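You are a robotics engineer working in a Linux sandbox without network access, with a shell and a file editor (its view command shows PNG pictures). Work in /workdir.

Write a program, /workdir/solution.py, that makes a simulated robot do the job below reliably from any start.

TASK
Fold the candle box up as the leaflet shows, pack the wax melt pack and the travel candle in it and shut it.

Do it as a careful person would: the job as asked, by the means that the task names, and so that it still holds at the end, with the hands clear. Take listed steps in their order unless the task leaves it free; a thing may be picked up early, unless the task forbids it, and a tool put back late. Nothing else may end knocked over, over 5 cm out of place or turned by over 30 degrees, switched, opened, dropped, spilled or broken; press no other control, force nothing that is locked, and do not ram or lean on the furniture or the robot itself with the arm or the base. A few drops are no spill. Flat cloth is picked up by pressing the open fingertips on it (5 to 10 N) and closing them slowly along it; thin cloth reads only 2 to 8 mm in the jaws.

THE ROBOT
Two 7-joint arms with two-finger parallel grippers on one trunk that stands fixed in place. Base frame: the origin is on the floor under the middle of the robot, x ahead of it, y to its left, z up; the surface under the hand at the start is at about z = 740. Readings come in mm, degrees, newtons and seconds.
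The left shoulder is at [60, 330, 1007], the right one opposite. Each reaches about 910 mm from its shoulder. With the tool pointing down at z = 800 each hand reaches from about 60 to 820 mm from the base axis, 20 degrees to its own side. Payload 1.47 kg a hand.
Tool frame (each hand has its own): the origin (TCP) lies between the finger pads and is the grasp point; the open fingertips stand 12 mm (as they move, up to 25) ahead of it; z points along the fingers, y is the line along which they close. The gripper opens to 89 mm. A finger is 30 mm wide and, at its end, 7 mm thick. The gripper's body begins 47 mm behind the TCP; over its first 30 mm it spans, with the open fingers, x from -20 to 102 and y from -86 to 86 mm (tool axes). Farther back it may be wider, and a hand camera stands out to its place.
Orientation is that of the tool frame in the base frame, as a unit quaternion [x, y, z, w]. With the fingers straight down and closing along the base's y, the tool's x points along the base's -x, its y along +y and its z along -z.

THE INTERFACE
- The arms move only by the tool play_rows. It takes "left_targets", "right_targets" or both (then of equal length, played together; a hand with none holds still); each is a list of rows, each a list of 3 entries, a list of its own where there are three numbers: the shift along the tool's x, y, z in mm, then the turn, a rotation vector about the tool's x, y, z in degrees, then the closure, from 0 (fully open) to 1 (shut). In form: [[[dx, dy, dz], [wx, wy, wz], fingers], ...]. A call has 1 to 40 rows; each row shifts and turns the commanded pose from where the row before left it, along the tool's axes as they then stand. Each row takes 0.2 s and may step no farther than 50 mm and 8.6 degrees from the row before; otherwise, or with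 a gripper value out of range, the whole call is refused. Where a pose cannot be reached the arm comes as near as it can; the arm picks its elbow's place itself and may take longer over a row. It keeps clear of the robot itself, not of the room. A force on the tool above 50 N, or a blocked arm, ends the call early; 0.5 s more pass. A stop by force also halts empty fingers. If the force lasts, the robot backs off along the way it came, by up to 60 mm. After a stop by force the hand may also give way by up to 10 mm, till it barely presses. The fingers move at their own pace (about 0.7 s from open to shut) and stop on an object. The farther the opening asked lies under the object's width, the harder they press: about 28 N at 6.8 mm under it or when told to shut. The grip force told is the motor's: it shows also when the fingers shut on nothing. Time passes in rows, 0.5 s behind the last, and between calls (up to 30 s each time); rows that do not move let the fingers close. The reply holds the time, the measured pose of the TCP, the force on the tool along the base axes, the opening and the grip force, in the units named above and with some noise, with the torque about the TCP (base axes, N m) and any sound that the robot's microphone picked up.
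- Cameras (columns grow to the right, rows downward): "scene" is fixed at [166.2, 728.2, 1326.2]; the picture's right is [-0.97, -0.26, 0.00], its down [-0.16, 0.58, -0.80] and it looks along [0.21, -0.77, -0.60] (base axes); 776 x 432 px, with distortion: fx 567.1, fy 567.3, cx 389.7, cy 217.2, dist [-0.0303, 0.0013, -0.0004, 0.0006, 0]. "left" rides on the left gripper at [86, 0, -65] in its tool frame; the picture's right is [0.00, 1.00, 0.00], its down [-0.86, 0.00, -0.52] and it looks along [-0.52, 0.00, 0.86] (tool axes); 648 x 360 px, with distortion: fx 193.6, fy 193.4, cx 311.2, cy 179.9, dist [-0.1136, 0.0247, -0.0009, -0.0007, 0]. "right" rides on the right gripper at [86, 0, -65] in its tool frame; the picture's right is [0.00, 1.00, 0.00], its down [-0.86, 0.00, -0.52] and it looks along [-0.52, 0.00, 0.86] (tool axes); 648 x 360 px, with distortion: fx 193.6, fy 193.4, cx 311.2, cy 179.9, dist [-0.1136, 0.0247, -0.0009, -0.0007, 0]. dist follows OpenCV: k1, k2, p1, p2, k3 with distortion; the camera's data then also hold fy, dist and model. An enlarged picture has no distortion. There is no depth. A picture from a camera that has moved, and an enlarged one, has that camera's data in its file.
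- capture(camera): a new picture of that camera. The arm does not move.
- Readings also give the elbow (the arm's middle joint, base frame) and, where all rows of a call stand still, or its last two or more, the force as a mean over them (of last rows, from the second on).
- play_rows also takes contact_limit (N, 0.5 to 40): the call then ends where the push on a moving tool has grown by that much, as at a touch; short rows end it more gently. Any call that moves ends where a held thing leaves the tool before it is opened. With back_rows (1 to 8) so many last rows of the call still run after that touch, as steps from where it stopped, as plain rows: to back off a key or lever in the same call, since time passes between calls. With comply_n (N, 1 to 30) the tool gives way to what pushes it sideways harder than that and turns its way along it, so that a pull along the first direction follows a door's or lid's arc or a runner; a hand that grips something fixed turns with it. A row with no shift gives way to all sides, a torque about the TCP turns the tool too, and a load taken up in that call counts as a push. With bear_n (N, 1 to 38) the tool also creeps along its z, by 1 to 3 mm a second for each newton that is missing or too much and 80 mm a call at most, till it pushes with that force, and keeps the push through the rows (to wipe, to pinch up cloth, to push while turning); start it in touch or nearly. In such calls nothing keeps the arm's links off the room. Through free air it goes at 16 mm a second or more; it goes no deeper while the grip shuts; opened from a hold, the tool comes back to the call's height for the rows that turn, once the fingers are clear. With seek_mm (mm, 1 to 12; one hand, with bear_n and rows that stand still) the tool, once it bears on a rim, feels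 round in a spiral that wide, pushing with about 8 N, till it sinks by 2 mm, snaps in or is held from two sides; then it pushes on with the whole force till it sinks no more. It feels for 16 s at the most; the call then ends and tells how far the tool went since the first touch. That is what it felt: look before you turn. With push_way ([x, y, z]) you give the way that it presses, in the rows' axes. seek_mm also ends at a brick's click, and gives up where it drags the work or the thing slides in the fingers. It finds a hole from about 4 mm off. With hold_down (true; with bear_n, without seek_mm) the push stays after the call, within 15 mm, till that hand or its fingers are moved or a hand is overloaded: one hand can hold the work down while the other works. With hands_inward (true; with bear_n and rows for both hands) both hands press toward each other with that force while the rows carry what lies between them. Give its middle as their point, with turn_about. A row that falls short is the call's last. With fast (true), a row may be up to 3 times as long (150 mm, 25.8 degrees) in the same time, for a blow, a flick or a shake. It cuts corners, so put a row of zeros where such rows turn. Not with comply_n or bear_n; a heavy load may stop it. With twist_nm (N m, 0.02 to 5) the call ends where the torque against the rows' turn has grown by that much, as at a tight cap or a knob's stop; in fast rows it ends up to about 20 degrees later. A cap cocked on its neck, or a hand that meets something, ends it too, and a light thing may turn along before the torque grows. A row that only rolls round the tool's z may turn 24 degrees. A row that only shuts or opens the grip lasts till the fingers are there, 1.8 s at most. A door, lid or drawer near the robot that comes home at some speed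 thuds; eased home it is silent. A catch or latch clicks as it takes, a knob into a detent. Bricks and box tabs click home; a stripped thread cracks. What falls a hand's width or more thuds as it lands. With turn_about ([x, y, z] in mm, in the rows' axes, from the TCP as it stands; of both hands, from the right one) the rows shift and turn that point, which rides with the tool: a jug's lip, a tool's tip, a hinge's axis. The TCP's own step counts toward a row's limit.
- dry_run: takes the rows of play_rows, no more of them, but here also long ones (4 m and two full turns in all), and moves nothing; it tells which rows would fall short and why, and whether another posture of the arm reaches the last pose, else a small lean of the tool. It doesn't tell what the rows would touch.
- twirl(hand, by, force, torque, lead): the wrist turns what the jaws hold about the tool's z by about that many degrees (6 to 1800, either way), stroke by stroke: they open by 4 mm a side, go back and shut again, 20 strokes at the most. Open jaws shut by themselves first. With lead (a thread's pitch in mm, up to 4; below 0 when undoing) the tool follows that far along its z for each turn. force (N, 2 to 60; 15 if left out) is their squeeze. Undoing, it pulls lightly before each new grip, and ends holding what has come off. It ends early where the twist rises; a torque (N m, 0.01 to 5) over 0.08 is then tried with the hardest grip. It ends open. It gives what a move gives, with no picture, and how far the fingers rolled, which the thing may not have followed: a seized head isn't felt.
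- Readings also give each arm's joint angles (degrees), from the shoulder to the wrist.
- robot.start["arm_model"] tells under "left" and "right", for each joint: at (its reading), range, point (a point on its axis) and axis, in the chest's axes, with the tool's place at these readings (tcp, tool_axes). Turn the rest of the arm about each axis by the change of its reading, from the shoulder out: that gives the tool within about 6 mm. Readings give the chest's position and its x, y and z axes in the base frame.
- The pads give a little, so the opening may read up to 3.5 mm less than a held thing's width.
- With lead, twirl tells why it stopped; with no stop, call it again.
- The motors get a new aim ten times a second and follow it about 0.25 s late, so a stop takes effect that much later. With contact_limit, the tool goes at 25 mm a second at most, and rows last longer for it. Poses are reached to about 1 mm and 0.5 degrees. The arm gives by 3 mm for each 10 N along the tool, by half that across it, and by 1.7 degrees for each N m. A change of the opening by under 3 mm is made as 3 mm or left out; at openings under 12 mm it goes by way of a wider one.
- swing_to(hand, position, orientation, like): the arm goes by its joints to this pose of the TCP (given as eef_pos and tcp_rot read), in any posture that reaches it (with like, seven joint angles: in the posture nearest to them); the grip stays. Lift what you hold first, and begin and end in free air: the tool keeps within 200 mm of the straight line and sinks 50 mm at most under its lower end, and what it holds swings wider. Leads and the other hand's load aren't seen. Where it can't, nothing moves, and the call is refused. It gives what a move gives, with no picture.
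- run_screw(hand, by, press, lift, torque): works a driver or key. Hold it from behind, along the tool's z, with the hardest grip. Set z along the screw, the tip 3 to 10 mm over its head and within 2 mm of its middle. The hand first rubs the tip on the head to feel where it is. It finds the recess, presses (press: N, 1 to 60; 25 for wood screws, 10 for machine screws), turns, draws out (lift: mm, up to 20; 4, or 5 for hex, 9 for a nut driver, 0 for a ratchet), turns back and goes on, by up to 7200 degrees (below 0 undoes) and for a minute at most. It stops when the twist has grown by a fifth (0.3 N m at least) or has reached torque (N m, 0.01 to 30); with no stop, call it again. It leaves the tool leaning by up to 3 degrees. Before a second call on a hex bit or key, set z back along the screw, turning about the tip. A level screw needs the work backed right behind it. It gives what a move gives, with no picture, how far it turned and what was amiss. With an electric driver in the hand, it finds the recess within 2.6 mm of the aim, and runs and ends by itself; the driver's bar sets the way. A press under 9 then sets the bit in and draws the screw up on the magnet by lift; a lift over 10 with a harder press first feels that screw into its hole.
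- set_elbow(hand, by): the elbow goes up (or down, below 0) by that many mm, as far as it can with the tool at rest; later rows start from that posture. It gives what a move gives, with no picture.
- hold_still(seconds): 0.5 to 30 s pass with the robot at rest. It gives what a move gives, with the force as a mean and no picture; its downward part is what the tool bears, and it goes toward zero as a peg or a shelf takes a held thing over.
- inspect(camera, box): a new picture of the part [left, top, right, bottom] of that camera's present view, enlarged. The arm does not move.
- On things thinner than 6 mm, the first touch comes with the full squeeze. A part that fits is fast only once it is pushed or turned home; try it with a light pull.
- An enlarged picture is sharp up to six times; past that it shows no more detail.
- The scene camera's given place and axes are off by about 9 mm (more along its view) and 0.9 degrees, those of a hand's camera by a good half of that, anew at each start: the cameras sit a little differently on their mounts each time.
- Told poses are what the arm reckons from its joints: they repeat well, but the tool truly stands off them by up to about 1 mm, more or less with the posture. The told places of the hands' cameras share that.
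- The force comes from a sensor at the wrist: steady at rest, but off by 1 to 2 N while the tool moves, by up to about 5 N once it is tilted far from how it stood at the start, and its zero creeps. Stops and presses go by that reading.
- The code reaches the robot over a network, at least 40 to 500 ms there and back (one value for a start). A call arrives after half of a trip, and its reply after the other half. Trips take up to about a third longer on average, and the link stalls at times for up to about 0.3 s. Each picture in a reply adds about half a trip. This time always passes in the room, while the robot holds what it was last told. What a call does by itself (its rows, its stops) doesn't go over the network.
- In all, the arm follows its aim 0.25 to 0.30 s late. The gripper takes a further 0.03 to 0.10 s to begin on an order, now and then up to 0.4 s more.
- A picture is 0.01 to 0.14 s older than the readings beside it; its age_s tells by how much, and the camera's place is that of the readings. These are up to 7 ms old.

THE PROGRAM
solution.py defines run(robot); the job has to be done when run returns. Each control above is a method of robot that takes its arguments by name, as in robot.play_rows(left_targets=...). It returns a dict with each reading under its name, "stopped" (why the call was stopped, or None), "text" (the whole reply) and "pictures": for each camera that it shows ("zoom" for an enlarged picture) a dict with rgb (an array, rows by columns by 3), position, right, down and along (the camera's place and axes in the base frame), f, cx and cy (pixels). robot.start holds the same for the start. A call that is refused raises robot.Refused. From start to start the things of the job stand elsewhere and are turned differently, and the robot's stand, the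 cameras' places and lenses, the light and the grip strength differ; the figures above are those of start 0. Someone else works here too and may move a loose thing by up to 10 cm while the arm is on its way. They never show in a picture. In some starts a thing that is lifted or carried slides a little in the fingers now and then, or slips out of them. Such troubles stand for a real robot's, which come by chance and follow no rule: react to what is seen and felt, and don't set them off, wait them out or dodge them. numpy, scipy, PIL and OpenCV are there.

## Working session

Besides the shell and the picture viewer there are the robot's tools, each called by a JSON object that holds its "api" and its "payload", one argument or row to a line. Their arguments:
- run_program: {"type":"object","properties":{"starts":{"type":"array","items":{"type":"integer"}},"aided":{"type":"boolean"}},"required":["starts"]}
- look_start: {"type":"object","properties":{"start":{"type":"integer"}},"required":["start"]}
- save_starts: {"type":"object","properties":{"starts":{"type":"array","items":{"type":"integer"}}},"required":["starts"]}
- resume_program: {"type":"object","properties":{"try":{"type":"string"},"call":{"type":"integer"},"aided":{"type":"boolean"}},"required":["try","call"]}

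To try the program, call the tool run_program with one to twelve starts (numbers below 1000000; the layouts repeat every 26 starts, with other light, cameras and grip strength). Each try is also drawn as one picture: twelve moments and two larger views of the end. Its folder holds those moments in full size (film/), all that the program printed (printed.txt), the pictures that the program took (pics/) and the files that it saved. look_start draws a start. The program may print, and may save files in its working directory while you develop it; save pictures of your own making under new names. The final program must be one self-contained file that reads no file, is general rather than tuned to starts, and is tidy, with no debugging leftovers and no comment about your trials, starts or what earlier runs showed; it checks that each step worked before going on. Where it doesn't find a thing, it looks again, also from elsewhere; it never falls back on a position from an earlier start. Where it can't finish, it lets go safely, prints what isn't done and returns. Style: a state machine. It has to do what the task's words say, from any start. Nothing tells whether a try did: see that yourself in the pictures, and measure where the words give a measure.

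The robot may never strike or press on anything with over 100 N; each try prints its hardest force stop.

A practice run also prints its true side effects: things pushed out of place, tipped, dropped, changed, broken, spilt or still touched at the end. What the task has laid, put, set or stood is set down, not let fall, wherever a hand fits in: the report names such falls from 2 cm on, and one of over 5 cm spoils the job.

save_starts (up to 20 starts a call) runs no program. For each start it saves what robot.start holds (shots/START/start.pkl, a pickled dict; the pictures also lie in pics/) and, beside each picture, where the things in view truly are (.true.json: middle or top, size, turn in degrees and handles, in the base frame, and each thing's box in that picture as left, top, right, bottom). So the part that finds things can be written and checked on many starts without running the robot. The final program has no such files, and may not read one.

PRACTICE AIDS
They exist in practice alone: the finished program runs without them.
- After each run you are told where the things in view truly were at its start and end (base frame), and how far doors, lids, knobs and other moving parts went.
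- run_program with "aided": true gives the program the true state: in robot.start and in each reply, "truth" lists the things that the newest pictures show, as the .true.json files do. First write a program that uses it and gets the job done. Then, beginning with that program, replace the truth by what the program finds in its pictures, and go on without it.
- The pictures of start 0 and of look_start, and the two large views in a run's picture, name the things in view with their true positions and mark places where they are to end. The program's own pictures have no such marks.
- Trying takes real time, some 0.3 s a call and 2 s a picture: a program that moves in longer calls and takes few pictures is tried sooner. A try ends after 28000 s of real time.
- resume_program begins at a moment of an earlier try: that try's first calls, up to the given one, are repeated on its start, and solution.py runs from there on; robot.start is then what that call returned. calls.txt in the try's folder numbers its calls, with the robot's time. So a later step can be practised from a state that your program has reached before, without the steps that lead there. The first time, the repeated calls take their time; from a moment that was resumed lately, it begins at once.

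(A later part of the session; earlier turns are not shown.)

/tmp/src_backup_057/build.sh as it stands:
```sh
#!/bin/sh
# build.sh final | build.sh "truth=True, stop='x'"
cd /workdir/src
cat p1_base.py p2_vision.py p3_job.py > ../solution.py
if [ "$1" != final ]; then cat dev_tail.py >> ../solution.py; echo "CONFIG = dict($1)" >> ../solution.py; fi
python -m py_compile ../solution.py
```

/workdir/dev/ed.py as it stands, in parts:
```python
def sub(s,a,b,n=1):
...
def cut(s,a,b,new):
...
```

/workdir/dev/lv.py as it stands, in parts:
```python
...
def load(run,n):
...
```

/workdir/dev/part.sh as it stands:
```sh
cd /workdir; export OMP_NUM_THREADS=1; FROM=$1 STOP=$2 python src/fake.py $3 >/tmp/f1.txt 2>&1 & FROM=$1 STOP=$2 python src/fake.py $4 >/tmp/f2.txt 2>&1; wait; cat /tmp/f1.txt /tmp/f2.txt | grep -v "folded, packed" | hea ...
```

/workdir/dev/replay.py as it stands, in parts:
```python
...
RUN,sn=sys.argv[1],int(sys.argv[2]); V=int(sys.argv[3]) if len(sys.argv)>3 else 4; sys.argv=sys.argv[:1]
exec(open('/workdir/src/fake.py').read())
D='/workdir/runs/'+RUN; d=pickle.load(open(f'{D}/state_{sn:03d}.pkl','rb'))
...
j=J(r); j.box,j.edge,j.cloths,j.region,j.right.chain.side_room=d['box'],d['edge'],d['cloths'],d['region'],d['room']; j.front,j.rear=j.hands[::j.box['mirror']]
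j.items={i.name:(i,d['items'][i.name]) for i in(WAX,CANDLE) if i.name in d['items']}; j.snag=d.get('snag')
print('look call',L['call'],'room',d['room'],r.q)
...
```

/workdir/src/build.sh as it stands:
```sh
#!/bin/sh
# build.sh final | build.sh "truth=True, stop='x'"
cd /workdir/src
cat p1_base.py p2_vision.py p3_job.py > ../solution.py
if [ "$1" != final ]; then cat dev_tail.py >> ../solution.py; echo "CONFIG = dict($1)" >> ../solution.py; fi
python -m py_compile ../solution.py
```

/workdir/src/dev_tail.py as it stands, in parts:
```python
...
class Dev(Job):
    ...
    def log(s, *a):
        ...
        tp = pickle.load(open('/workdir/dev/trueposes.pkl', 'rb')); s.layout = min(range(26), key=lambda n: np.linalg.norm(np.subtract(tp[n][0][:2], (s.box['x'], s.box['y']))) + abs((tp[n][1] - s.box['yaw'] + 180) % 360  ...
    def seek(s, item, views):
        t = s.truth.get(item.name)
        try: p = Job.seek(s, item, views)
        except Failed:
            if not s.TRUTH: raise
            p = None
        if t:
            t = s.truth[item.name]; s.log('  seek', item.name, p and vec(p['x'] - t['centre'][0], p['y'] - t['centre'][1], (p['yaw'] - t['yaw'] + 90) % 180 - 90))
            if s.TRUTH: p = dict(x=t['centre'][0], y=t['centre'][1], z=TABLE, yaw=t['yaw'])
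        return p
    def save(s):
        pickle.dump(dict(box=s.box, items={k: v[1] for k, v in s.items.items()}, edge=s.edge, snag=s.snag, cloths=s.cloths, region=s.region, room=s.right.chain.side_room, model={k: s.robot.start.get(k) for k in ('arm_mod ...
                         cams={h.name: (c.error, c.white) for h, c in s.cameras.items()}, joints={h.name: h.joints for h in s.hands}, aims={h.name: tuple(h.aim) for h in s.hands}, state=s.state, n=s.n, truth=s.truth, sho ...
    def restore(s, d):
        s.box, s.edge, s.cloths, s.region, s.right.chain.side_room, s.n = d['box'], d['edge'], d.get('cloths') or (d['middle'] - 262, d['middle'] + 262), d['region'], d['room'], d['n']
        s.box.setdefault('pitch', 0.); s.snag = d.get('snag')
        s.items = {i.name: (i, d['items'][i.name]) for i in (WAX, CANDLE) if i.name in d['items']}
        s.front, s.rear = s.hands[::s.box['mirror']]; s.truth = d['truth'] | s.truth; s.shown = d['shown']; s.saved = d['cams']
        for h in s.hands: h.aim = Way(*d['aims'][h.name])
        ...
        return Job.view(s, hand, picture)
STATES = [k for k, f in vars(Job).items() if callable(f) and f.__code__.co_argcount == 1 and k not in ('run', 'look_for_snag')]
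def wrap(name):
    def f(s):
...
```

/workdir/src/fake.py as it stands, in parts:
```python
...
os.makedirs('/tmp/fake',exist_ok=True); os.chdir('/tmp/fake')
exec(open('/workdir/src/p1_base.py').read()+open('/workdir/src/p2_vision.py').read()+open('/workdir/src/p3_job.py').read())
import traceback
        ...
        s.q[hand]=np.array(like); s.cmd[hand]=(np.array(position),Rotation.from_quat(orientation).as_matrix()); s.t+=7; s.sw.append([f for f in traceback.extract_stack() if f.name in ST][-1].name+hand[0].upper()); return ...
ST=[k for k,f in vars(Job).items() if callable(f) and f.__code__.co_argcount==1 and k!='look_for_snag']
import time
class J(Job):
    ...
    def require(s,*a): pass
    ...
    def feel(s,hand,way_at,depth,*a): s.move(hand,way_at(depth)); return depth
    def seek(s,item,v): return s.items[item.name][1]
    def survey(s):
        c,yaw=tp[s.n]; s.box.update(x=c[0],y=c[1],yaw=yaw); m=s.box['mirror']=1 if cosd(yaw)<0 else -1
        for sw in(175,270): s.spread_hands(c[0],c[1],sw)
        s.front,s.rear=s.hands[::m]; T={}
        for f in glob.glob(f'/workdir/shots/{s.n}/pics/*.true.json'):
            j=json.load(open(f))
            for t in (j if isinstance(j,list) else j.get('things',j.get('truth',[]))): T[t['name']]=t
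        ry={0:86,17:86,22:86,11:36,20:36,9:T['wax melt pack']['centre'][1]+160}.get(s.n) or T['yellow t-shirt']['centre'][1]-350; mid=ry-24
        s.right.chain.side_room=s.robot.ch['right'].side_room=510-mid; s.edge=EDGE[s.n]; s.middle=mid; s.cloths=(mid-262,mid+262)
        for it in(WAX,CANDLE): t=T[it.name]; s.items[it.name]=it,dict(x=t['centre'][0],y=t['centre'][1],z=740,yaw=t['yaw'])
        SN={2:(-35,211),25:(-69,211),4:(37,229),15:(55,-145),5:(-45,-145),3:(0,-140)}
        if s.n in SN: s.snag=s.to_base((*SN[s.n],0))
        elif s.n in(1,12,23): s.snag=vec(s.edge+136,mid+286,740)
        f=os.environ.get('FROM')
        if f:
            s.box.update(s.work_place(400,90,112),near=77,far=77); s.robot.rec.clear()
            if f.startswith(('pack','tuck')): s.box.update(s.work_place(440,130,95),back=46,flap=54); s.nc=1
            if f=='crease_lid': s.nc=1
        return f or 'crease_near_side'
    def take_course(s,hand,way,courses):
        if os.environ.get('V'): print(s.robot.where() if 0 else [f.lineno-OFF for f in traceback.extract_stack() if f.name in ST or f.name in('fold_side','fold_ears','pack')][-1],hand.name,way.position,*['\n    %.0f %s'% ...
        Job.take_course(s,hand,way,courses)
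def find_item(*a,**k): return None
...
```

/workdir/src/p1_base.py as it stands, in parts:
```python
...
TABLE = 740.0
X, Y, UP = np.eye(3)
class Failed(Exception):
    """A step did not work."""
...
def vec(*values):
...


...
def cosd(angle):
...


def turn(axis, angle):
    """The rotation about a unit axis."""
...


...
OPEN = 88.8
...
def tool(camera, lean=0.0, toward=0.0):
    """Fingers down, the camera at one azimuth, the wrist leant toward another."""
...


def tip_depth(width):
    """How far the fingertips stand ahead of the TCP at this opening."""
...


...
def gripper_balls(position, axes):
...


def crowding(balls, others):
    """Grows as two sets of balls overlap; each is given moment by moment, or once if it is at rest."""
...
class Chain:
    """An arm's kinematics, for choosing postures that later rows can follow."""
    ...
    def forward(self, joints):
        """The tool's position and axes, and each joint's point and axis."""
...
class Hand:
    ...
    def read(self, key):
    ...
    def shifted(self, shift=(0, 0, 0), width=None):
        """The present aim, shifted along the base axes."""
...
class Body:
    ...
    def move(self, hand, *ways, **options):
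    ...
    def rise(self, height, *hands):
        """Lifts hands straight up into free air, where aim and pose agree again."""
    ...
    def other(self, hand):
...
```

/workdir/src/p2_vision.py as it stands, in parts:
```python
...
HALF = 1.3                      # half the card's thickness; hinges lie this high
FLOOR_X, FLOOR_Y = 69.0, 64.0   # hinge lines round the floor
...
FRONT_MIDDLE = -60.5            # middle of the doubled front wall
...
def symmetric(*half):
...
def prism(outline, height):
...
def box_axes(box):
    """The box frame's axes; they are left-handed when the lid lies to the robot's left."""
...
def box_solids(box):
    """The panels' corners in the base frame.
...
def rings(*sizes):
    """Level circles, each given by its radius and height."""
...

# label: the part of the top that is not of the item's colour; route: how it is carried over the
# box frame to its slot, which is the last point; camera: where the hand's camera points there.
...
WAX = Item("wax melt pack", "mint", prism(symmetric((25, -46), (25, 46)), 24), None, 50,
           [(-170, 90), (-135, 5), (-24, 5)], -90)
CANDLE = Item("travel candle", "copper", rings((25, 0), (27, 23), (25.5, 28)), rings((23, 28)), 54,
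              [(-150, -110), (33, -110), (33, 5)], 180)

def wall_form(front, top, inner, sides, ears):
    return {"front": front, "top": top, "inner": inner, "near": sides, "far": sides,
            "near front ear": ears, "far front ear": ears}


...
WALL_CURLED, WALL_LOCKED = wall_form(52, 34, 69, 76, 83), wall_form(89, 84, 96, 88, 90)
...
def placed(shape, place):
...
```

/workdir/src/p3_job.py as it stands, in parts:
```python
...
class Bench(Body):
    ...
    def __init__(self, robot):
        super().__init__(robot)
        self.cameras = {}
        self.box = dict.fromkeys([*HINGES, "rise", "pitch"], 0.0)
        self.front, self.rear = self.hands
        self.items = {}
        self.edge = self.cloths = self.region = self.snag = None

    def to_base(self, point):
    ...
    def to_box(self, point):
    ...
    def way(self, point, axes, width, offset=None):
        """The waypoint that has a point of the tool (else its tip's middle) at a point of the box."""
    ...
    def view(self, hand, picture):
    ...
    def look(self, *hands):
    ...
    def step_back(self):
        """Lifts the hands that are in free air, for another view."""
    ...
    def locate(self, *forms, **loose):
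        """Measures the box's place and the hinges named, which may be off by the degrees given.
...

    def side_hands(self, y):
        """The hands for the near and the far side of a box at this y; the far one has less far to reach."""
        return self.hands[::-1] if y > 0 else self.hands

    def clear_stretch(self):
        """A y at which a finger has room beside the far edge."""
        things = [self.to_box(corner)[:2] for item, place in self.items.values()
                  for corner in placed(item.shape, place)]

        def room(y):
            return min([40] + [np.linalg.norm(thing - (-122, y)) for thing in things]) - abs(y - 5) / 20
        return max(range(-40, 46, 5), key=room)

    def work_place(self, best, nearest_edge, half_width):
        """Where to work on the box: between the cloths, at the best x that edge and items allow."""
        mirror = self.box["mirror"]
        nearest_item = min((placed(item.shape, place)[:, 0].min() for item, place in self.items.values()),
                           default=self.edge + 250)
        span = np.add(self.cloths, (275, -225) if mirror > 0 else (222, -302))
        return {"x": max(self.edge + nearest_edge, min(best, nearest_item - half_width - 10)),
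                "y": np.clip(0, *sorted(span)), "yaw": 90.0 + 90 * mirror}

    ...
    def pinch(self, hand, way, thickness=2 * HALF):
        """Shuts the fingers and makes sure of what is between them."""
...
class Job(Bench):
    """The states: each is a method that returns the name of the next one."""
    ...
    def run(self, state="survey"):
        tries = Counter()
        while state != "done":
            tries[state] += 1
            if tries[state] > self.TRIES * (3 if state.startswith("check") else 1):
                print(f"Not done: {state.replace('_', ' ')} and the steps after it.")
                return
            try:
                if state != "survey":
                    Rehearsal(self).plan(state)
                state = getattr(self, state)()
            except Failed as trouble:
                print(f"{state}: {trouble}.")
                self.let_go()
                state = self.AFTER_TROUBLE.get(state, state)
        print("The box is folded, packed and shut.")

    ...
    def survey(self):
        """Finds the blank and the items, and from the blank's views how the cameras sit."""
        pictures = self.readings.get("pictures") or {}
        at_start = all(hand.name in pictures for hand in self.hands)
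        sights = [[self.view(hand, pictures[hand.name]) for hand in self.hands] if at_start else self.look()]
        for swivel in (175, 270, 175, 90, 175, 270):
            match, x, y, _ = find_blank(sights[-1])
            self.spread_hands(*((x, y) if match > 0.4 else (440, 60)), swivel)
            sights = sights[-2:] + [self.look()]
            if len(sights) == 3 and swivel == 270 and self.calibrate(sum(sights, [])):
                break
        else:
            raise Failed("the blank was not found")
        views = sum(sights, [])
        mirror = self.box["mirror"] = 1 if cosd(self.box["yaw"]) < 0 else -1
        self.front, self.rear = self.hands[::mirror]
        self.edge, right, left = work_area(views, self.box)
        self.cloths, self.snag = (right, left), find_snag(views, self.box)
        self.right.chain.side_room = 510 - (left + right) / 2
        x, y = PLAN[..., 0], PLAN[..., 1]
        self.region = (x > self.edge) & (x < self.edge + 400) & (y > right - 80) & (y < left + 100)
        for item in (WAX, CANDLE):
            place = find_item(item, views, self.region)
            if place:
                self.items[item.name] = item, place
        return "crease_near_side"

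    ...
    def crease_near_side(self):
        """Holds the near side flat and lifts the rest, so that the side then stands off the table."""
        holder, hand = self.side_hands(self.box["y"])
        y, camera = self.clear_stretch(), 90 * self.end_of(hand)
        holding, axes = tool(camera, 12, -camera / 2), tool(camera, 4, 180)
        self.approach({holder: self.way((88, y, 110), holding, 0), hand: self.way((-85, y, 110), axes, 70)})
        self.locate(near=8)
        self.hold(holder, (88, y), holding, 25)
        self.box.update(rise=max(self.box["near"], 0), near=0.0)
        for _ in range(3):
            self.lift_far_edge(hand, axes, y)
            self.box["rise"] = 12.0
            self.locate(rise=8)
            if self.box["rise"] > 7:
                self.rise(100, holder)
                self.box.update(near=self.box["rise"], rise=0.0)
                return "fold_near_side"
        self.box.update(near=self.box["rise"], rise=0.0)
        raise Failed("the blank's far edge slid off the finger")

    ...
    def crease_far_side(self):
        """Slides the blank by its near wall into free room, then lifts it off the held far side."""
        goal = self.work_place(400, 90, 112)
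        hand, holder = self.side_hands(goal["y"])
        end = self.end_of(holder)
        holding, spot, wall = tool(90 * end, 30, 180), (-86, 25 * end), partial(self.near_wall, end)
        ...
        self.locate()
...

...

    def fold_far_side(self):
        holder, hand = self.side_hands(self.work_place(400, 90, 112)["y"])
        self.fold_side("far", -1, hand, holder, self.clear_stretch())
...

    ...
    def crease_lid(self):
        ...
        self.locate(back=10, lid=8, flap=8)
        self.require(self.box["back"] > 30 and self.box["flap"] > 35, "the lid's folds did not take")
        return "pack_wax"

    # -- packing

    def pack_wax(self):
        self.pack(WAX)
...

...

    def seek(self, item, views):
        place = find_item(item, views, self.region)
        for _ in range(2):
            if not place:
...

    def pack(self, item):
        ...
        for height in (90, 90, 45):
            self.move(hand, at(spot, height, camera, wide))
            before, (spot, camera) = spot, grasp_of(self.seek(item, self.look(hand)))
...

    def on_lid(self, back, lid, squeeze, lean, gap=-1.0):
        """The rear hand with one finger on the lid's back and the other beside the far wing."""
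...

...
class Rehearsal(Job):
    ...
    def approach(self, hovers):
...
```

```bash
cd /workdir; cat > /tmp/e.py <<'EOF'
exec(open('/workdir/dev/ed.py').read())
p='/workdir/src/p3_job.py'; s=open(p).read()
s=sub(s,'''        self.items = {}
''','''        self.places, self.packed = {}, []
''')
s=cut(s,'''    def clear_stretch(self):''','''        def room(y):''','''    def unpacked(self):
        return [item for item in (WAX, CANDLE) if item.name not in self.packed]

    def item_corners(self):
        """The corners of the items that were seen on the table."""
        return [corner for item in self.unpacked() if item.name in self.places
                for corner in placed(item.shape, self.places[item.name])]

    def clear_stretch(self):
        """A y at which a finger has room beside the far edge."""
        things = [self.to_box(corner)[:2] for corner in self.item_corners()]

''')
s=sub(s,'''        nearest_item = min((placed(item.shape, place)[:, 0].min() for item, place in self.items.values()),
                           default=self.edge + 250)
''','''        nearest_item = min((x for x, _, _ in self.item_corners()), default=np.inf)
''')
s=sub(s,'''                self.items[item.name] = item, place
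        return "crease_near_side"''','''                self.places[item.name] = place
        return "crease_near_side"''')
s=sub(s,'''        self.require(self.box["back"] > 30 and self.box["flap"] > 35, "the lid's folds did not take")
        return "pack_wax"
''','''        self.require(self.box["back"] > 30 and self.box["flap"] > 35, "the lid's folds did not take")
        return "make_room" if self.in_the_way() else self.packing_step()
''')
s=cut(s,'''    def pack_wax(self):''','''    def on_lid(self''','''    def packing_step(self):
        return ("pack_wax", "pack_candle", "tuck_wings")[len(self.packed)]

    def grasp_of(self, item):
        """Where in the box frame an item was last seen, and where the camera of the hand that takes it points."""
        place = self.places[item.name]
        across = self.box["mirror"] * (place["yaw"] - self.box["yaw"]) + 90
        camera = item.camera + (across - item.camera + 90) % 180 - 90 if item is WAX else item.camera
        return self.to_box(vec(place["x"], place["y"], TABLE))[:2], camera

    def free_place(self):
        """The nearest place at which the box leaves room to take the next item, or else to shut it."""
        if not self.unpacked():
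            return self.work_place(450, 130, 0)
        item, (right, left) = self.unpacked()[0], self.cloths
        if item.name not in self.places or np.abs(self.grasp_of(item)[0]).max() < FLOOR_X + 20:
            return self.box
        spot, camera = self.grasp_of(item)
        gripper = np.array([gripper_balls(*self.way((*spot, z), tool(camera), 80)[:2]) for z in (8, 35, 60)])
        card = np.vstack([point for solid in box_solids(self.box) for point in np.linspace(solid[1:], solid[:-1], 4)])
        shifts = [vec(x, y, 0) for x, y in product((0, -20, -40), range(-80, 81, 20)) if x == y == 0 or (
            self.box["x"] + x > self.edge + 90 and right + 180 < self.box["y"] + y < left - 150)]
        x, y, _ = min(shifts, key=lambda shift: np.linalg.norm(shift) / 100 + crowding(
            gripper, np.c_[card + shift, np.full(len(card), 10)]))
        return {"x": self.box["x"] + x, "y": self.box["y"] + y}

    def in_the_way(self):
        place = self.free_place()
        return np.hypot(place["x"] - self.box["x"], place["y"] - self.box["y"]) > 19

    def aside(self, hand):
        """Where a hand waits, out of the other's way and with the box in view."""
        return hand.aim._replace(position=self.to_base((0, -220, 200) if hand is self.front else (0, 270, 230)))

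    def make_room(self):
        """Slides the box by its front wall."""
        front = self.front

        def wall(width, height):
            return self.way((34, FRONT_MIDDLE, height), tool(180), width)
        self.approach({self.rear: self.aside(self.rear)})
        self.approach({front: wall(28, 125)})
        self.locate()
        self.move(front, *(wall(28, height) for height in (76, 52, 40, 28, 20)))
        self.pinch(front, front.aim, 9.4)
        self.box.update(self.free_place())
        self.move(front, wall(0, 20), step=10)
        self.move(front, *[wall(28, 20)] * 3, wall(28, 110))
        return self.packing_step()

    def pack_wax(self):
        return self.pack(WAX)

    def pack_candle(self):
        return self.pack(CANDLE)

    def seek(self, item, *hands):
        """Looks for an item; if need be again, from higher up and with both cameras."""
        for _ in range(3):
            place = find_item(item, self.look(*hands), self.region)
            if place:
                self.places[item.name] = place
                return
            self.step_back()
            hands = self.hands
        raise Failed(f"the {item.name} was not found")

    def pack(self, item):
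        """Carries an item, low over the table and round the raised lid, to its slot."""
        firm, slack, low, carry = item.width - 4, item.width + 6, 8, 56

        def at(spot, height, camera, width):
            return self.way((*spot, height), tool(camera), width, (0, 0, tip_depth(item.width)))

        def check_hold(trouble):
            self.require(abs(hand.width - item.width) < 2.5, f"the {item.name} {trouble}")
        if item.name not in self.places:
            self.seek(item)
        spot, camera = self.grasp_of(item)
        hand = self.rear if spot[1] > 0 else self.front
        self.approach({self.other(hand): self.aside(self.other(hand))})
        self.approach({hand: at(spot, 185, camera, 80)})
        self.locate()
        for height in (90, 45, 42):
            self.seek(item, hand)
            if self.in_the_way():
                self.rise(185, hand)
                return "make_room"
            before, (spot, camera) = spot, self.grasp_of(item)
            self.require(height == 90 or np.linalg.norm(spot - before) < 15, f"the {item.name} has moved")
            outside = np.abs(spot).max() > FLOOR_X
            wide = 80 if outside else item.width + 12
            self.move(hand, at(spot, max(height, 90 * (height == 90)), camera, wide))
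        self.move(hand, at(spot, low, camera, wide), contact_limit=8, step=5)
        self.require(self.tip(hand)[2] < 20, f"a finger landed on the {item.name}")
        self.move(hand, *[at(spot, low, camera, firm)] * 4)
        self.move(hand, at(spot, carry, camera, firm), step=13)
        check_hold("is not in the fingers")
        start = hand.aim
        self.locate()
        route = [at((min(spot[0], -170), spot[1]), carry, camera, firm),
                 *(at(point, carry, item.camera, firm) for point in item.route)][0 if outside else -1:]
        self.move(hand, *route)
        check_hold("slipped out")
        self.move(hand, at(item.route[-1], low - 2, item.camera, firm), contact_limit=3, step=4)
        if self.tip(hand)[2] > 22:
            self.move(hand, *route[::-1], start)
            self.require(False, f"the {item.name} did not reach the box's floor")
        self.move(hand, *[hand.shifted(width=slack)] * 3)
        self.move(hand, at(item.route[-1], 70, item.camera, slack), step=20)
        self.move(hand, at(item.route[-1], 120, item.camera, OPEN))
        self.check_packed(item, hand)
        self.rise(200, hand)
        self.packed.append(item.name)
        return "make_room" if self.in_the_way() else self.packing_step()

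    def check_packed(self, item, hand):
        place = find_item(item, self.look(hand), self.region, TABLE + 2 * HALF)
        self.require(place, f"the {item.name} is not to be seen in the box")
        self.places[item.name] = place
        reach = np.abs([self.to_box(corner) for corner in placed(item.shape, place)]).max(axis=0)
        self.require(reach[0] < FLOOR_X and reach[1] < FLOOR_Y, f"the {item.name} is not in the box")

    # -- leaflet, step 8: shutting

''')
s=sub(s,"at(spot, max(height, 90 * (height == 90)), camera, wide)","at(spot, height, camera, wide)")
s=sub(s,'''    def seek(self, item, views):
        return self.items[item.name][1] if item.name in self.items else self.box
''','''    def seek(self, item, *hands):
        self.places.setdefault(item.name, {"x": self.edge + 320, "y": self.box["y"], "z": TABLE, "yaw": 0.0})

    def tip(self, hand, x=0.0):
        return self.to_box(hand.aim.position + hand.aim.axes @ (x, 0, tip_depth(0)))
''')
s=sub(s,'''            if tries[state] > self.TRIES * (3 if state.startswith("check") else 1):''','''            if tries[state] > self.TRIES * (3 if state.startswith(("check", "make")) else 1):''')
s=sub(s,'''        self.approach({self.rear: self.way((0, 270, 230), tool(90), 80)})''','''        XX''') if 0 else s
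open(p,'w').write(s)
p='/workdir/src/dev_tail.py'; s=open(p).read()
s=cut(s,"    def seek(s, item, views):","    def save(s):",'''    def seek(s, item, *hands):
        Job.seek(s, item, *hands); p = s.places[item.name]; t = s.truth.get(item.name)
        if t: s.log('  seek', item.name, vec(p['x'] - t['centre'][0], p['y'] - t['centre'][1], (p['yaw'] - t['yaw'] + 90) % 180 - 90))
''')
s=sub(s,"items={k: v[1] for k, v in s.items.items()}","items=s.places, packed=s.packed")
s=sub(s,"        s.items = {i.name: (i, d['items'][i.name]) for i in (WAX, CANDLE) if i.name in d['items']}\n","        s.places, s.packed = d['items'], d.get('packed', {'pack_candle': [WAX.name], 'tuck_wings': [WAX.name, CANDLE.name]}.get(d['state'], []))\n")
s=sub(s,"k not in ('run', 'look_for_snag')","k not in ('run', 'packing_step', 'free_place', 'in_the_way')")
open(p,'w').write(s)
p='/workdir/src/fake.py'; s=open(p).read()
s=sub(s,"k!='look_for_snag'","k not in('packing_step','free_place','in_the_way')")
s=sub(s,"    def seek(s,item,v): return s.items[item.name][1]\n","    def seek(s,*a): pass\n")
s=sub(s,"s.items[it.name]=it,dict(","s.places[it.name]=dict(")
s=sub(s,"            if f=='crease_lid': s.nc=1\n","            if f.startswith('tuck'): s.packed=[WAX.name,CANDLE.name]; s.box.update(s.free_place())\n            if f=='crease_lid': s.nc=1\n")
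s=sub(s,"s.box.update(s.work_place(440,130,95),back=46,flap=54)","s.box.update(s.work_place(440,130,95),back=46,flap=54,**WALL_LOCKED,**{'near wing':48,'far wing':48})")
s=sub(s,"    def take_course(","    def make_room(s):\n        b=dict(s.box); r=Job.make_room(s)\n        if s.unpacked(): print('room',s.n,len(s.packed),round(s.box['x']-b['x']),round(s.box['y']-b['y']))\n        return r\n    def take_course(")
open(p,'w').write(s)
p='/workdir/dev/replay.py'; s=open(p).read()
s=sub(s,"j.items={i.name:(i,d['items'][i.name]) for i in(WAX,CANDLE) if i.name in d['items']}","j.places=d['items']; j.packed=d.get('packed',[])")
open(p,'w').write(s)
EOF
python /tmp/e.py; grep -n "self.items" src/p3_job.py; cat dev/allfake.sh; time sh dev/allfake.sh
```

```text
cd /workdir; export OMP_NUM_THREADS=1; python src/fake.py 0 1 2 3 4 5 6 7 8 9 10 11 12 > /tmp/f1.txt 2>&1 & python src/fake.py 13 14 15 16 17 18 19 20 21 22 23 24 25 > /tmp/f2.txt 2>&1; wait; cat /tmp/f1.txt /tmp/f2.txt | grep -v "folded, packed" | head -20; python dev/rep.py | cut -c1-${1:-200}
room 0 0 0 -20
room 1 0 -40 0
room 2 1 0 -20
room 7 0 -40 0
room 9 0 -20 20
room 10 0 -40 20
room 11 0 0 20
room 12 0 -20 20
room 13 0 -20 0
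room 18 0 -40 0
room 19 0 -20 0
room 20 1 -20 0
room 23 0 -20 0
room 24 0 -20 0
survey wall 5 12#4(:-812) 13#11(:-812) 17#5(:-812) 17#21(:-812) 20#20(:-812)
crease_near_side gap 3 -24#24(fore-wrist:263) -5#13(body-cam:263) 3#17(fore-wrist:263)
fold_near_side lim 1 13#8(L4:397)
fold_near_side j6 4 0#20(R:401) 1#10(R:404) 7#11(R:400) 9#19(R:400)
fold_near_side mast 5 67#25(R:401) 68#0(R:401) 83#6(L:400) 83#7(R:401) 84#19(R:401)
fold_near_side gap 1 2#24(upper-wrist:399)
crease_far_side lim 3 8#20(R4:348) 9#12(R7:348) 13#1(R7:348)
crease_far_side gap 1 12#24(fore-wrist:362)
crease_far_side wall 1 9#25(:348)
fold_far_side mast 1 84#19(R:399)
fold_front_ears lim 1 12#0(L4:434)
fold_front_wall lim 4 10#8(R4:506) 11#0(L4:469) 13#19(R4:506) 13#23(R4:506)
fold_front_wall j6 21 0#3(R:513) 0#4(L:508) 0#5(R:508) 0#6(R:513) 0#9(R:513) 0#11(R:508)
fold_front_wall mast 5 51#0(R:508) 78#13(R:508) 80#15(R:508) 81#21(R:508) 84#12(R:508)
fold_front_wall gap 4 12#2(body-wrist:513) 12#22(wrist-body:513) 14#12(wrist-body:513) 14#13(wrist-body:513)
fold_front_wall wall 1 7#4(:469)
check_front_wall j6 1 10#6(R:520)
check_front_wall mast 1 78#0(R:520)
check_front_wall gap 26 4#0(plug-knuckle:520) 4#7(plug-knuckle:520) 4#10(plug-knuckle:520) 4#13(plug-knuckle:520) 4#16(plug-knuckle:520) 4#17(plug-knuckle:520)
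crease_lid lim 13 9#10(R7:581) 9#14(R7:581) 9#22(R7:581) 10#18(R7:581) 11#4(L7:581) 11#5(R7:581)
crease_lid j6 4 7#15(L:568) 7#21(L:568) 10#5(L:568) 10#11(L:568)
crease_lid mast 4 51#0(R:596) 80#7(R:599) 83#13(R:599) 87#12(R:599)
crease_lid wall 1 5#0(:580)
pack_candle gap 3 9#2(wrist-knuckle:710) 9#20(wrist-knuckle:710) 13#25(wrist-plug:710)
tuck_wings lim 2 13#14(L4:761) 13#22(L4:761)
tuck_wings mast 18 75#9(L:765) 77#4(R:765) 77#23(L:765) 82#11(L:765) 82#16(L:765) 82#19(L:765)
tuck_wings wall 2 20#14(:-751) 20#22(:-751)
free_blank lim 3 9#12(R7:338) 13#5(L7:319) 13#25(R4:330)
UNREACHABLE 2 [('pack_candle', 710, 'left')]
t 664.5307692307699 swings 11.76923076923077
real	8m4.489s
user	15m16.388s
sys	0m3.919s
```

```bash
cd /workdir; sed -i 's/np.c_\[card + shift, np.full(len(card), 10)\]/np.c_[card + shift, np.full(len(card), 5)]/' src/p3_job.py; cat /tmp/tr.py; python /tmp/tr.py 2 690 715 | cut -c1-150 | head -40; V=3 STOP=fold_near_side python src/fake.py 24 | head -40
```

```text
import sys,pickle,numpy as np
np.set_printoptions(precision=0,suppress=True,linewidth=200)
n,lo,hi=map(int,sys.argv[1:4]); d=pickle.load(open(f'/tmp/fake/rec{n}.pkl','rb')); R=d['rec']
for i,r in enumerate(R):
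    if lo<=abs(r[1])<=hi and (i+1==len(R) or R[i+1][1]!=r[1]): print(r[1],r[2],r[3])
700 [ 19. -15.  10. 131. -10.  70.  32.] [-103.  -58.  102.  116.   64.   67.  150.]
701 [ 19. -15.  10. 131. -10.  70.  32.] [-105.  -60.  106.  116.   67.   64.  148.]
703 [ 19. -15.  10. 131. -10.  70.  32.] [-105.  -60.  106.  116.   67.   64.  148.]
704 [ 19. -15.  10. 131. -10.  70.  32.] [-102.  -57.  100.  116.   62.   68.  150.]
710 [ 19. -15.  10. 131. -10.  70.  32.] [-70. -40. 101. 129.  51.  54.  89.]
712 [ 19. -15.  10. 131. -10.  70.  32.] [-77. -43. 111. 129.  57.  49.  86.]
700 [ 19.  28.   9. 107.  -6.  45.  31.] [-58. -40.  52. 142.  33.  69. -27.]
701 [ 20.  32.   8. 108.  -7.  41.  32.] [-58. -40.  52. 142.  33.  69. -27.]
703 [ 20.  32.   8. 108.  -7.  41.  32.] [-58. -40.  52. 142.  33.  69. -27.]
704 [ 19.  27.   9. 107.  -6.  47.  31.] [-58. -40.  52. 142.  33.  69. -27.]
710 [ 42.  22.  13. 115.  -7.  44.  59.] [-58. -40.  52. 142.  33.  69. -27.]
712 [ 43.  28.  11. 116.  -9.  37.  60.] [-58. -40.  52. 142.  33.  69. -27.]
-812 right [599. -96. 960.] 
    8 None
-812 left [599. 234. 960.] 
    7 None
-812 right [554. -51. 900.] 
    2 None
-812 left [554. 189. 900.] 
    2 None
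263 right [ 554. -101.  900.] 
    0 None 
    5 [ 13.  15.  13. 100.  -4.  66. 117.] 
    5 [ 17.  20.  14.  93.  -5.  68. 123.]
263 left [625.  19. 869.] 
    92 [ 44.  13. -31. 103.   6.  70.  70.] 
    93 [ 35.  12. -21. 103.   3.  69.  72.] 
    96 [ 47.  18. -30.  99.   8.  70.  72.]
263 right [472. 111. 874.] 
    110 [-55. -38.  67. 134.  43.  57. -70.] 
    113 [ 11. -13.   9. 137.   1.  44. -38.] 
    114 [-38. -23.  55. 136.  25.  48. -56.]
The box is folded, packed and shut.
```

```bash
cd /workdir; python - <<'EOF'
import pickle,numpy as np
np.set_printoptions(precision=0,suppress=True,linewidth=200)
exec(open('/workdir/src/p1_base.py').read())
st=pickle.load(open('/workdir/shots/2/start.pkl','rb')); ch=Chain(st,'left')
d=pickle.load(open('/tmp/fake/rec2.pkl','rb'))
for r in d['rec']:
    if r[0]=='pack_candle' and r[1]==710: print(r[2],ch.forward(r[2])[0])
tp=pickle.load(open('/workdir/dev/trueposes.pkl','rb'))
for n in range(26):
    c,yaw=tp[n]; m=1 if cosd(yaw)<0 else -1; ax=turn(UP,yaw)[:,0]*m
    print(n,np.round(c[:2]),round(yaw),'far y %.0f near y %.0f'%(c[1]-100*ax[1],c[1]+88*ax[1]), 'crit %.0f'%(c[1]-380*ax[1]))
EOF
```

```text
[ 19.  30.   9. 103.  -6.  48.  30.] [571.  74. 818.]
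[22. 32.  9. 99. -6. 50. 34.] [568.  43. 818.]
[24. 34.  9. 95. -7. 51. 36.] [566.  11. 818.]
[27. 37. 10. 90. -7. 53. 39.] [564. -20. 818.]
[30. 41. 10. 85. -8. 55. 42.] [562. -51. 818.]
[33. 44. 10. 78. -8. 58. 44.] [559. -83. 818.]
[35. 49. 10. 71. -8. 61. 46.] [ 557. -114.  818.]
[38. 54. 10. 61. -9. 66. 48.] [ 555. -145.  818.]
[42. 61. 10. 48. -9. 71. 49.] [ 553. -177.  818.]
[42. 61. 10. 48. -9. 71. 49.] [ 553. -177.  818.]
[45. 62. 10. 47. -9. 72. 53.] [ 520. -208.  818.]
[46. 55. 10. 60. -9. 66. 55.] [ 490. -208.  818.]
[47. 50. 11. 69. -9. 62. 58.] [ 459. -208.  818.]
[48. 45. 11. 77. -9. 59. 61.] [ 429. -208.  818.]
[49. 42. 12. 83. -9. 56. 63.] [ 398. -208.  818.]
[51. 39. 12. 88. -9. 54. 66.] [ 368. -208.  818.]
[49. 34. 12. 96. -9. 51. 64.] [ 368. -179.  818.]
[ 46.  30.  12. 103.  -8.  48.  63.] [ 368. -150.  818.]
[ 44.  26.  13. 109.  -8.  46.  61.] [ 368. -122.  818.]
[ 42.  22.  13. 115.  -7.  44.  59.] [368. -93. 818.]
0 [325. 135.] -172 far y 149 near y 123 crit 188
1 [428. 170.] 177 far y 165 near y 174 crit 151
2 [404.  38.] 15 far y 64 near y 15 crit 137
3 [426.  49.] 174 far y 39 near y 58 crit 12
4 [485. 121.] -2 far y 118 near y 124 crit 108
5 [420. 140.] -152 far y 187 near y 98 crit 320
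6 [455. -68.] 144 far y -127 near y -16 crit -291
7 [319. 143.] -166 far y 168 near y 121 crit 238
8 [436.  -4.] 170 far y -22 near y 12 crit -73
9 [362.  -7.] 165 far y -32 near y 15 crit -102
10 [365. 159.] -149 far y 210 near y 114 crit 354
11 [427.  68.] -176 far y 74 near y 62 crit 92
12 [351. 173.] -172 far y 187 near y 161 crit 227
13 [384.  93.] 174 far y 82 near y 102 crit 53
14 [449.  88.] -168 far y 110 near y 69 crit 170
15 [452.  96.] 164 far y 69 near y 121 crit -9
16 [500.  71.] 168 far y 50 near y 90 crit -10
17 [496.  76.] 166 far y 51 near y 97 crit -18
18 [400. 144.] 157 far y 105 near y 179 crit -5
19 [326. 112.] -146 far y 168 near y 64 crit 323
20 [422.  12.] 5 far y 21 near y 4 crit 47
21 [457.  13.] 164 far y -15 near y 38 crit -93
22 [498.  96.] 147 far y 41 near y 144 crit -113
23 [359.  74.] 172 far y 60 near y 86 crit 20
24 [554.  69.] 148 far y 16 near y 116 crit -132
25 [381.  40.] 19 far y 73 near y 11 crit 165
```

```bash
cd /workdir; cat > /tmp/e.py <<'EOF'
exec(open('/workdir/dev/ed.py').read())
p='/workdir/src/p3_job.py'; s=open(p).read()
s=sub(s,'''        route = [at((min(spot[0], -170), spot[1]), carry, camera, firm),
                 *(at(point, carry, item.camera, firm) for point in item.route)][0 if outside else -1:]
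''','''        lane = np.clip(spot[1], -110, item.slot[1])
        route = [at((min(spot[0], -170), spot[1]), carry, camera, firm),
                 *(at(point, carry, item.camera, firm) for point in ((-170, lane), (item.slot[0], lane), item.slot))]
        route = route if outside else route[-1:]
''')
s=s.replace('item.route[-1]','item.slot')
s=sub(s,'''    def side_hands(self, y):
        """The hands for the near and the far side of a box at this y; the far one has less far to reach."""
        return self.hands[::-1] if y > 0 else self.hands
''','''    def side_hands(self, place):
        """The hands for the near and the far side of a box at this place, so that the arms do not cross."""
        beyond = place["y"] - 380 * box_axes({**self.box, **place})[1, 0]
        return self.hands[::-1] if beyond > 0 else self.hands
''')
s=s.replace('self.side_hands(self.box["y"])','self.side_hands(self.box)').replace('self.side_hands(goal["y"])','self.side_hands(goal)').replace('self.side_hands(self.work_place(400, 90, 112)["y"])','self.side_hands(self.work_place(400, 90, 112))')
open(p,'w').write(s)
p='/workdir/src/p2_vision.py'; s=open(p).read()
s=cut(s,"# label: the part","def wall_form",'''# label: the part of the top that is not of the item's colour; slot: its place in the box frame;
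# camera: where the hand's camera points there.
Item = namedtuple("Item", "name colour shape label width slot camera")
WAX = Item("wax melt pack", "mint", prism(symmetric((25, -46), (25, 46)), 24), None, 50, (-24, 5), -90)
CANDLE = Item("travel candle", "copper", rings((25, 0), (27, 23), (25.5, 28)), rings((23, 28)), 54, (33, 5), 180)


''')
open(p,'w').write(s)
EOF
python /tmp/e.py; grep -n side_hands src/p3_job.py; sh dev/part.sh "" crease_far_side "6 15 16 17" "18 22 24 23"; sh dev/part.sh pack_wax tuck_wings "2 4 9 10" "20 25 7 18";  sh src/build.sh "truth=False, tries=2"
```

```text
90:    def side_hands(self, place):
261:        holder, hand = self.side_hands(self.box)
296:        hand, holder = self.side_hands(self.box)
346:        hand, holder = self.side_hands(goal)
374:        holder, hand = self.side_hands(self.work_place(400, 90, 112))
fold_near_side lim 4 -11#18(L4:401) 4#15(L4:398) 5#24(L7:398) 12#22(L4:401)
fold_near_side j6 3 1#18(L:401) 1#22(L:398) 3#15(L:406)
fold_near_side mast 2 83#6(L:401) 83#16(L:401)
free_blank lim 1 13#15(L4:315)
t 100.92499999999997 swings 2.5
room 2 1 0 -20
room 9 0 -20 0
room 10 0 -40 20
room 20 1 0 -20
room 7 0 -20 -20
room 18 0 -40 0
t 102.85000000000004 swings 2.125
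```

```bash
cd /workdir; sed -i 's/beyond = place\["y"\] - 380 \*/beyond = place["y"] - 200 */' src/p3_job.py; sh dev/part.sh "" crease_far_side "15 16 17" "18 22 24";  sh src/build.sh "truth=False, tries=2"
```

```text
crease_near_side gap 1 3#17(fore-wrist:264)
fold_near_side lim 2 5#24(L7:398) 12#22(L4:401)
fold_near_side j6 1 1#22(L:398)
t 92.06666666666662 swings 1.8333333333333333
```

{"api": "run_program", "payload": {
  "starts": [35,39,27,32,36,37,38,40,44,45,48,50],
  "aided": true
}}

```text
start 35: the program ran to its end; ended at 554 s after 295 calls; force stops 0; side effects: none; picture: runs/063_start35/film.png
truly, at the start (base frame, mm): candle box middle [362.0, -7.0, 741.0], turned 165.0 degrees; wax melt pack middle [560.0, -187.0, 752.0], turned 152.0 degrees; candle box inside top [361.0, -8.0, 743.0], turned 165.0 degrees; travel candle middle [579.0, 110.0, 754.0], turned -65.0 degrees; towel middle [419.0, -361.0, 759.0], its own corners [[326.0, -364.0, 741.0], [409.0, -405.0, 741.0], [543.0, -382.0, 741.0], [490.0, -356.0, 772.0]], 20% lying open; candle box inner wall middle [394.0, 118.0, 741.0], turned to 0.0 degrees (shut 90.0, open 0.0); candle box left lid wing middle [397.0, -186.0, 741.0], turned to 0.0 degrees (shut 90.0, open 0.0); candle box wall top middle [388.0, 96.0, 741.0], turned to 0.0 degrees (shut 90.0, open 0.0); candle box front wall middle [383.0, 74.0, 741.0], turned to -0.0 degrees (shut 90.0, open 0.0); candle box left back ear middle [426.0, -109.0, 741.0], turned to 0.0 degrees (shut 90.0, open 0.0); candle box left front ear middle [469.0, 53.0, 741.0], turned to -0.0 degrees (shut 90.0, open 0.0); box leaflet middle [745.0, -69.0, 873.0], turned -88.0 degrees; yellow t-shirt middle [390.0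, 336.0, 768.0], its own corners (two of the hem, then the upper outer ends) [[327.0, 354.0, 742.0], [356.0, 267.0, 742.0], [386.0, 240.0, 741.0], [346.0, 418.0, 741.0]], the middle of its top edge [490.0, 315.0, 742.0], 20% lying open; candle box right front ear middle [297.0, 98.0, 741.0], turned to -0.0 degrees (shut 90.0, open 0.0); candle box left side middle [447.0, -29.0, 741.0], turned to -0.0 degrees (shut 90.0, open 0.0); candle box lid middle [321.0, -164.0, 741.0], turned to 0.0 degrees (shut 90.0, open 0.0)
truly, at the end (base frame, mm): candle box middle [390.0, 2.0, 741.0], turned 180.0 degrees; wax melt pack middle [415.0, -5.0, 755.0], turned 179.0 degrees; candle box inside top [390.0, 1.0, 743.0], turned 180.0 degrees; travel candle middle [580.0, 109.0, 754.0], turned -64.0 degrees; candle box left side middle [459.0, 2.0, 761.0], turned to 88.4 degrees (shut 90.0, open 0.0); candle box wall top middle [390.0, 63.0, 781.0], turned to 77.4 degrees (shut 90.0, open 0.0); candle box front wall middle [390.0, 67.0, 761.0], turned to 89.4 degrees (shut 90.0, open 0.0); candle box inner wall middle [390.0, 59.0, 763.0], turned to 101.3 degrees (shut 90.0, open 0.0); box leaflet middle [745.0, -69.0, 873.0], turned -88.0 degrees; candle box lid flap middle [389.0, -170.0, 868.0], turned to 54.5 degrees (shut 90.0, open 0.0); candle box left back ear middle [437.0, -61.0, 761.0], turned to 84.3 degrees (shut 90.0, open 0.0); folded yellow t-shirt middle [670.0, 328.0, 771.0], turned -89.0 degrees; candle box left lid wing middle [464.0, -126.0, 820.0], turned to 46.7 degrees (shut 90.0, open 0.0); folded yellow t-shirt middle [680.0, 332.0, 750.0], turned -91.0 degrees; candle box back wall middle [389.0, -76.0, 755.0], turned to 44.9 degrees (shut 90.0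, open 0.0); candle box right side middle [320.0, 2.0, 761.0], turned to 89.0 degrees (shut 90.0, open 0.0)
truly, parts that move: candle box inner wall turns from 90 (shut) to 0 (open) degrees: 0 at the start, 0 to 121.7 on the way, 101.3 at the end; candle box left lid wing turns from 90 (shut) to 0 (open) degrees: 0 at the start, -0.9 to 95.1 on the way, 46.7 at the end; candle box wall top turns from 90 (shut) to 0 (open) degrees: 0 at the start, -0.1 to 83.2 on the way, 77.4 at the end; candle box front wall turns from 90 (shut) to 0 (open) degrees: -0 at the start, -1.1 to 91.7 on the way, 89.4 at the end; candle box left back ear turns from 90 (shut) to 0 (open) degrees: 0 at the start, 0 to 142.1 on the way, 84.3 at the end; candle box left front ear turns from 90 (shut) to 0 (open) degrees: -0 at the start, -0.2 to 142.4 on the way, 89.5 at the end; candle box right front ear turns from 90 (shut) to 0 (open) degrees: -0 at the start, -0.2 to 142.1 on the way, 89.5 at the end; candle box left side turns from 90 (shut) to 0 (open) degrees: -0 at the start, -0 to 128.4 on the way, 88.4 at the end
pack_candle: the box was not to be made out.
pack_candle: the box was not to be made out.
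Not done: pack candle and the steps after it.

start 39: the program ran to its end; ended at 547 s after 313 calls; force stops 0; side effects: none; picture: runs/063_start39/film.png
truly, at the start (base frame, mm): candle box middle [384.0, 93.0, 741.0], turned 174.0 degrees; wax melt pack middle [532.0, -108.0, 752.0], turned 26.0 degrees; candle box inside top [384.0, 91.0, 743.0], turned 174.0 degrees; travel candle middle [548.0, 204.0, 754.0], turned -73.0 degrees; candle box left lid wing middle [445.0, -79.0, 741.0], turned to 0.0 degrees (shut 90.0, open 0.0); candle box lid middle [367.0, -69.0, 741.0], turned to -0.0 degrees (shut 90.0, open 0.0); candle box lid flap middle [359.0, -142.0, 741.0], turned to 0.0 degrees (shut 90.0, open 0.0); candle box left back ear middle [463.0, 1.0, 741.0], turned to 0.0 degrees (shut 90.0, open 0.0); candle box inner wall middle [398.0, 221.0, 741.0], turned to 0.0 degrees (shut 90.0, open 0.0); candle box back wall middle [375.0, 9.0, 741.0], turned to -0.0 degrees (shut 90.0, open 0.0); candle box wall top middle [395.0, 199.0, 741.0], turned to 0.0 degrees (shut 90.0, open 0.0); candle box front wall middle [393.0, 176.0, 741.0], turned to -0.0 degrees (shut 90.0, open 0.0); towel middle [369.0, -261.0, 759.0], its own corners [[275.0, -264.0, 741.0], [359.0, -305.0, 741.0], [493.0, -282.0, 741.0], [440.0, -256.0, 772.0]], 20% lying open; candle box left front ear middle [481.0, 168.0, 741.0], turned to -0.0 degrees (shut 90.0, open 0.0); candle box right lid wing middle [289.0, -63.0, 741.0], turned to 0.0 degrees (shut 90.0, open 0.0); candle box right front ear middle [305.0, 186.0, 741.0], turned to -0.0 degrees (shut 90.0, open 0.0)
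truly, at the end (base frame, mm): candle box middle [382.0, 57.0, 741.0], turned -180.0 degrees; wax melt pack middle [407.0, 50.0, 755.0], turned 0.0 degrees; candle box inside top [382.0, 55.0, 743.0], turned -180.0 degrees; travel candle middle [548.0, 203.0, 754.0], turned -74.0 degrees; candle box wall top middle [382.0, 118.0, 781.0], turned to 80.2 degrees (shut 90.0, open 0.0); candle box left side middle [452.0, 57.0, 761.0], turned to 88.5 degrees (shut 90.0, open 0.0); candle box front wall middle [382.0, 121.0, 761.0], turned to 89.3 degrees (shut 90.0, open 0.0); box leaflet middle [698.0, 30.0, 873.0], turned -90.0 degrees; candle box lid flap middle [383.0, -112.0, 870.0], turned to 54.4 degrees (shut 90.0, open 0.0); folded yellow t-shirt middle [620.0, 427.0, 771.0], turned -89.0 degrees; candle box left back ear middle [430.0, -6.0, 761.0], turned to 84.6 degrees (shut 90.0, open 0.0); folded yellow t-shirt middle [630.0, 431.0, 750.0], turned -91.0 degrees; candle box left lid wing middle [457.0, -69.0, 822.0], turned to 46.6 degrees (shut 90.0, open 0.0); candle box right side middle [313.0, 57.0, 761.0], turned to 88.9 degrees (shut 90.0, open 0.0); candle box back wall middle [382.0, -21.0, 756.0], turned to 46.2 degrees (shut 90.0, open 0.0); candle box right back ear middle [335.0, -6.0, 761.0], turned to 85.0 degrees (shut 90.0, open 0.0)
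truly, parts that move: candle box left lid wing turns from 90 (shut) to 0 (open) degrees: 0 at the start, 0 to 95.2 on the way, 46.6 at the end; candle box lid turns from 90 (shut) to 0 (open) degrees: -0 at the start, -1.1 to 10.9 on the way, 0.5 at the end; candle box lid flap turns from 90 (shut) to 0 (open) degrees: 0 at the start, 0 to 99.1 on the way, 54.4 at the end; candle box left back ear turns from 90 (shut) to 0 (open) degrees: 0 at the start, 0 to 141.4 on the way, 84.6 at the end; candle box inner wall turns from 90 (shut) to 0 (open) degrees: 0 at the start, 0 to 121.3 on the way, 98.6 at the end; candle box back wall turns from 90 (shut) to 0 (open) degrees: -0 at the start, -0.9 to 90.7 on the way, 46.2 at the end; candle box wall top turns from 90 (shut) to 0 (open) degrees: 0 at the start, -0.1 to 84.6 on the way, 80.2 at the end; candle box front wall turns from 90 (shut) to 0 (open) degrees: -0 at the start, -1.6 to 91.7 on the way, 89.3 at the end
crease_far_side: the right hand's fingers are 0.0 mm apart, not 2.6.
pack_candle: the box was not to be made out.
pack_candle: the box was not to be made out.
Not done: pack candle and the steps after it.

start 27: the program ran to its end; ended at 632 s after 297 calls; force stops 0; side effects: none; picture: runs/063_start27/film.png
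truly, at the start (base frame, mm): candle box middle [428.0, 170.0, 741.0], turned 177.0 degrees; wax melt pack middle [539.0, -69.0, 752.0], turned -20.0 degrees; candle box inside top [428.0, 168.0, 743.0], turned 177.0 degrees; travel candle middle [565.0, 193.0, 754.0], turned -109.0 degrees; candle box lid flap middle [417.0, -66.0, 741.0], turned to 0.0 degrees (shut 90.0, open 0.0); candle box left lid wing middle [499.0, 1.0, 741.0], turned to 0.0 degrees (shut 90.0, open 0.0); candle box lid middle [420.0, 8.0, 741.0], turned to -0.0 degrees (shut 90.0, open 0.0); candle box right lid wing middle [341.0, 9.0, 741.0], turned to 0.0 degrees (shut 90.0, open 0.0); candle box back wall middle [424.0, 86.0, 741.0], turned to -0.0 degrees (shut 90.0, open 0.0); candle box left back ear middle [512.0, 83.0, 741.0], turned to 0.0 degrees (shut 90.0, open 0.0); candle box right back ear middle [336.0, 91.0, 741.0], turned to 0.0 degrees (shut 90.0, open 0.0); towel middle [419.0, -261.0, 759.0], its own corners [[326.0, -264.0, 741.0], [409.0, -305.0, 741.0], [543.0, -282.0, 741.0], [490.0, -256.0, 772.0]], 20% lying open; candle box right front ear middle [344.0, 259.0, 741.0], turned to -0.0 degrees (shut 90.0, open 0.0); candle box front wall middle [432.0, 254.0, 741.0], turned to -0.0 degrees (shut 90.0, open 0.0); candle box wall top middle [433.0, 276.0, 741.0], turned to 0.0 degrees (shut 90.0, open 0.0); candle box left side middle [517.0, 166.0, 741.0], turned to -0.0 degrees (shut 90.0, open 0.0)
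truly, at the end (base frame, mm): candle box middle [355.0, 60.0, 741.0], turned -180.0 degrees; wax melt pack middle [380.0, 53.0, 755.0], turned 0.0 degrees; candle box inside top [355.0, 58.0, 743.0], turned -180.0 degrees; travel candle middle [570.0, 193.0, 754.0], turned -109.0 degrees; box leaflet middle [730.0, 80.0, 873.0], turned -91.0 degrees; candle box left side middle [424.0, 60.0, 761.0], turned to 88.5 degrees (shut 90.0, open 0.0); candle box wall top middle [354.0, 121.0, 781.0], turned to 78.6 degrees (shut 90.0, open 0.0); candle box lid flap middle [355.0, -110.0, 869.0], turned to 55.3 degrees (shut 90.0, open 0.0); candle box front wall middle [354.0, 124.0, 761.0], turned to 89.4 degrees (shut 90.0, open 0.0); candle box inner wall middle [354.0, 117.0, 763.0], turned to 100.2 degrees (shut 90.0, open 0.0); folded yellow t-shirt middle [670.0, 428.0, 771.0], turned -89.0 degrees; candle box left back ear middle [402.0, -3.0, 761.0], turned to 84.5 degrees (shut 90.0, open 0.0); candle box left lid wing middle [429.0, -67.0, 821.0], turned to 48.6 degrees (shut 90.0, open 0.0); folded yellow t-shirt middle [680.0, 432.0, 750.0], turned -91.0 degrees; yellow t-shirt middle [390.0, 436.0, 768.0], its own corners (two of the hem, then the upper outer ends) [[327.0, 454.0, 742.0], [356.0, 367.0, 742.0], [386.0, 340.0, 741.0], [346.0, 518.0, 741.0]], the middle of its top edge [490.0, 415.0, 742.0], 21% lying open; candle box lid middle [355.0, -73.0, 812.0], turned to 0.4 degrees (shut 90.0, open 0.0)
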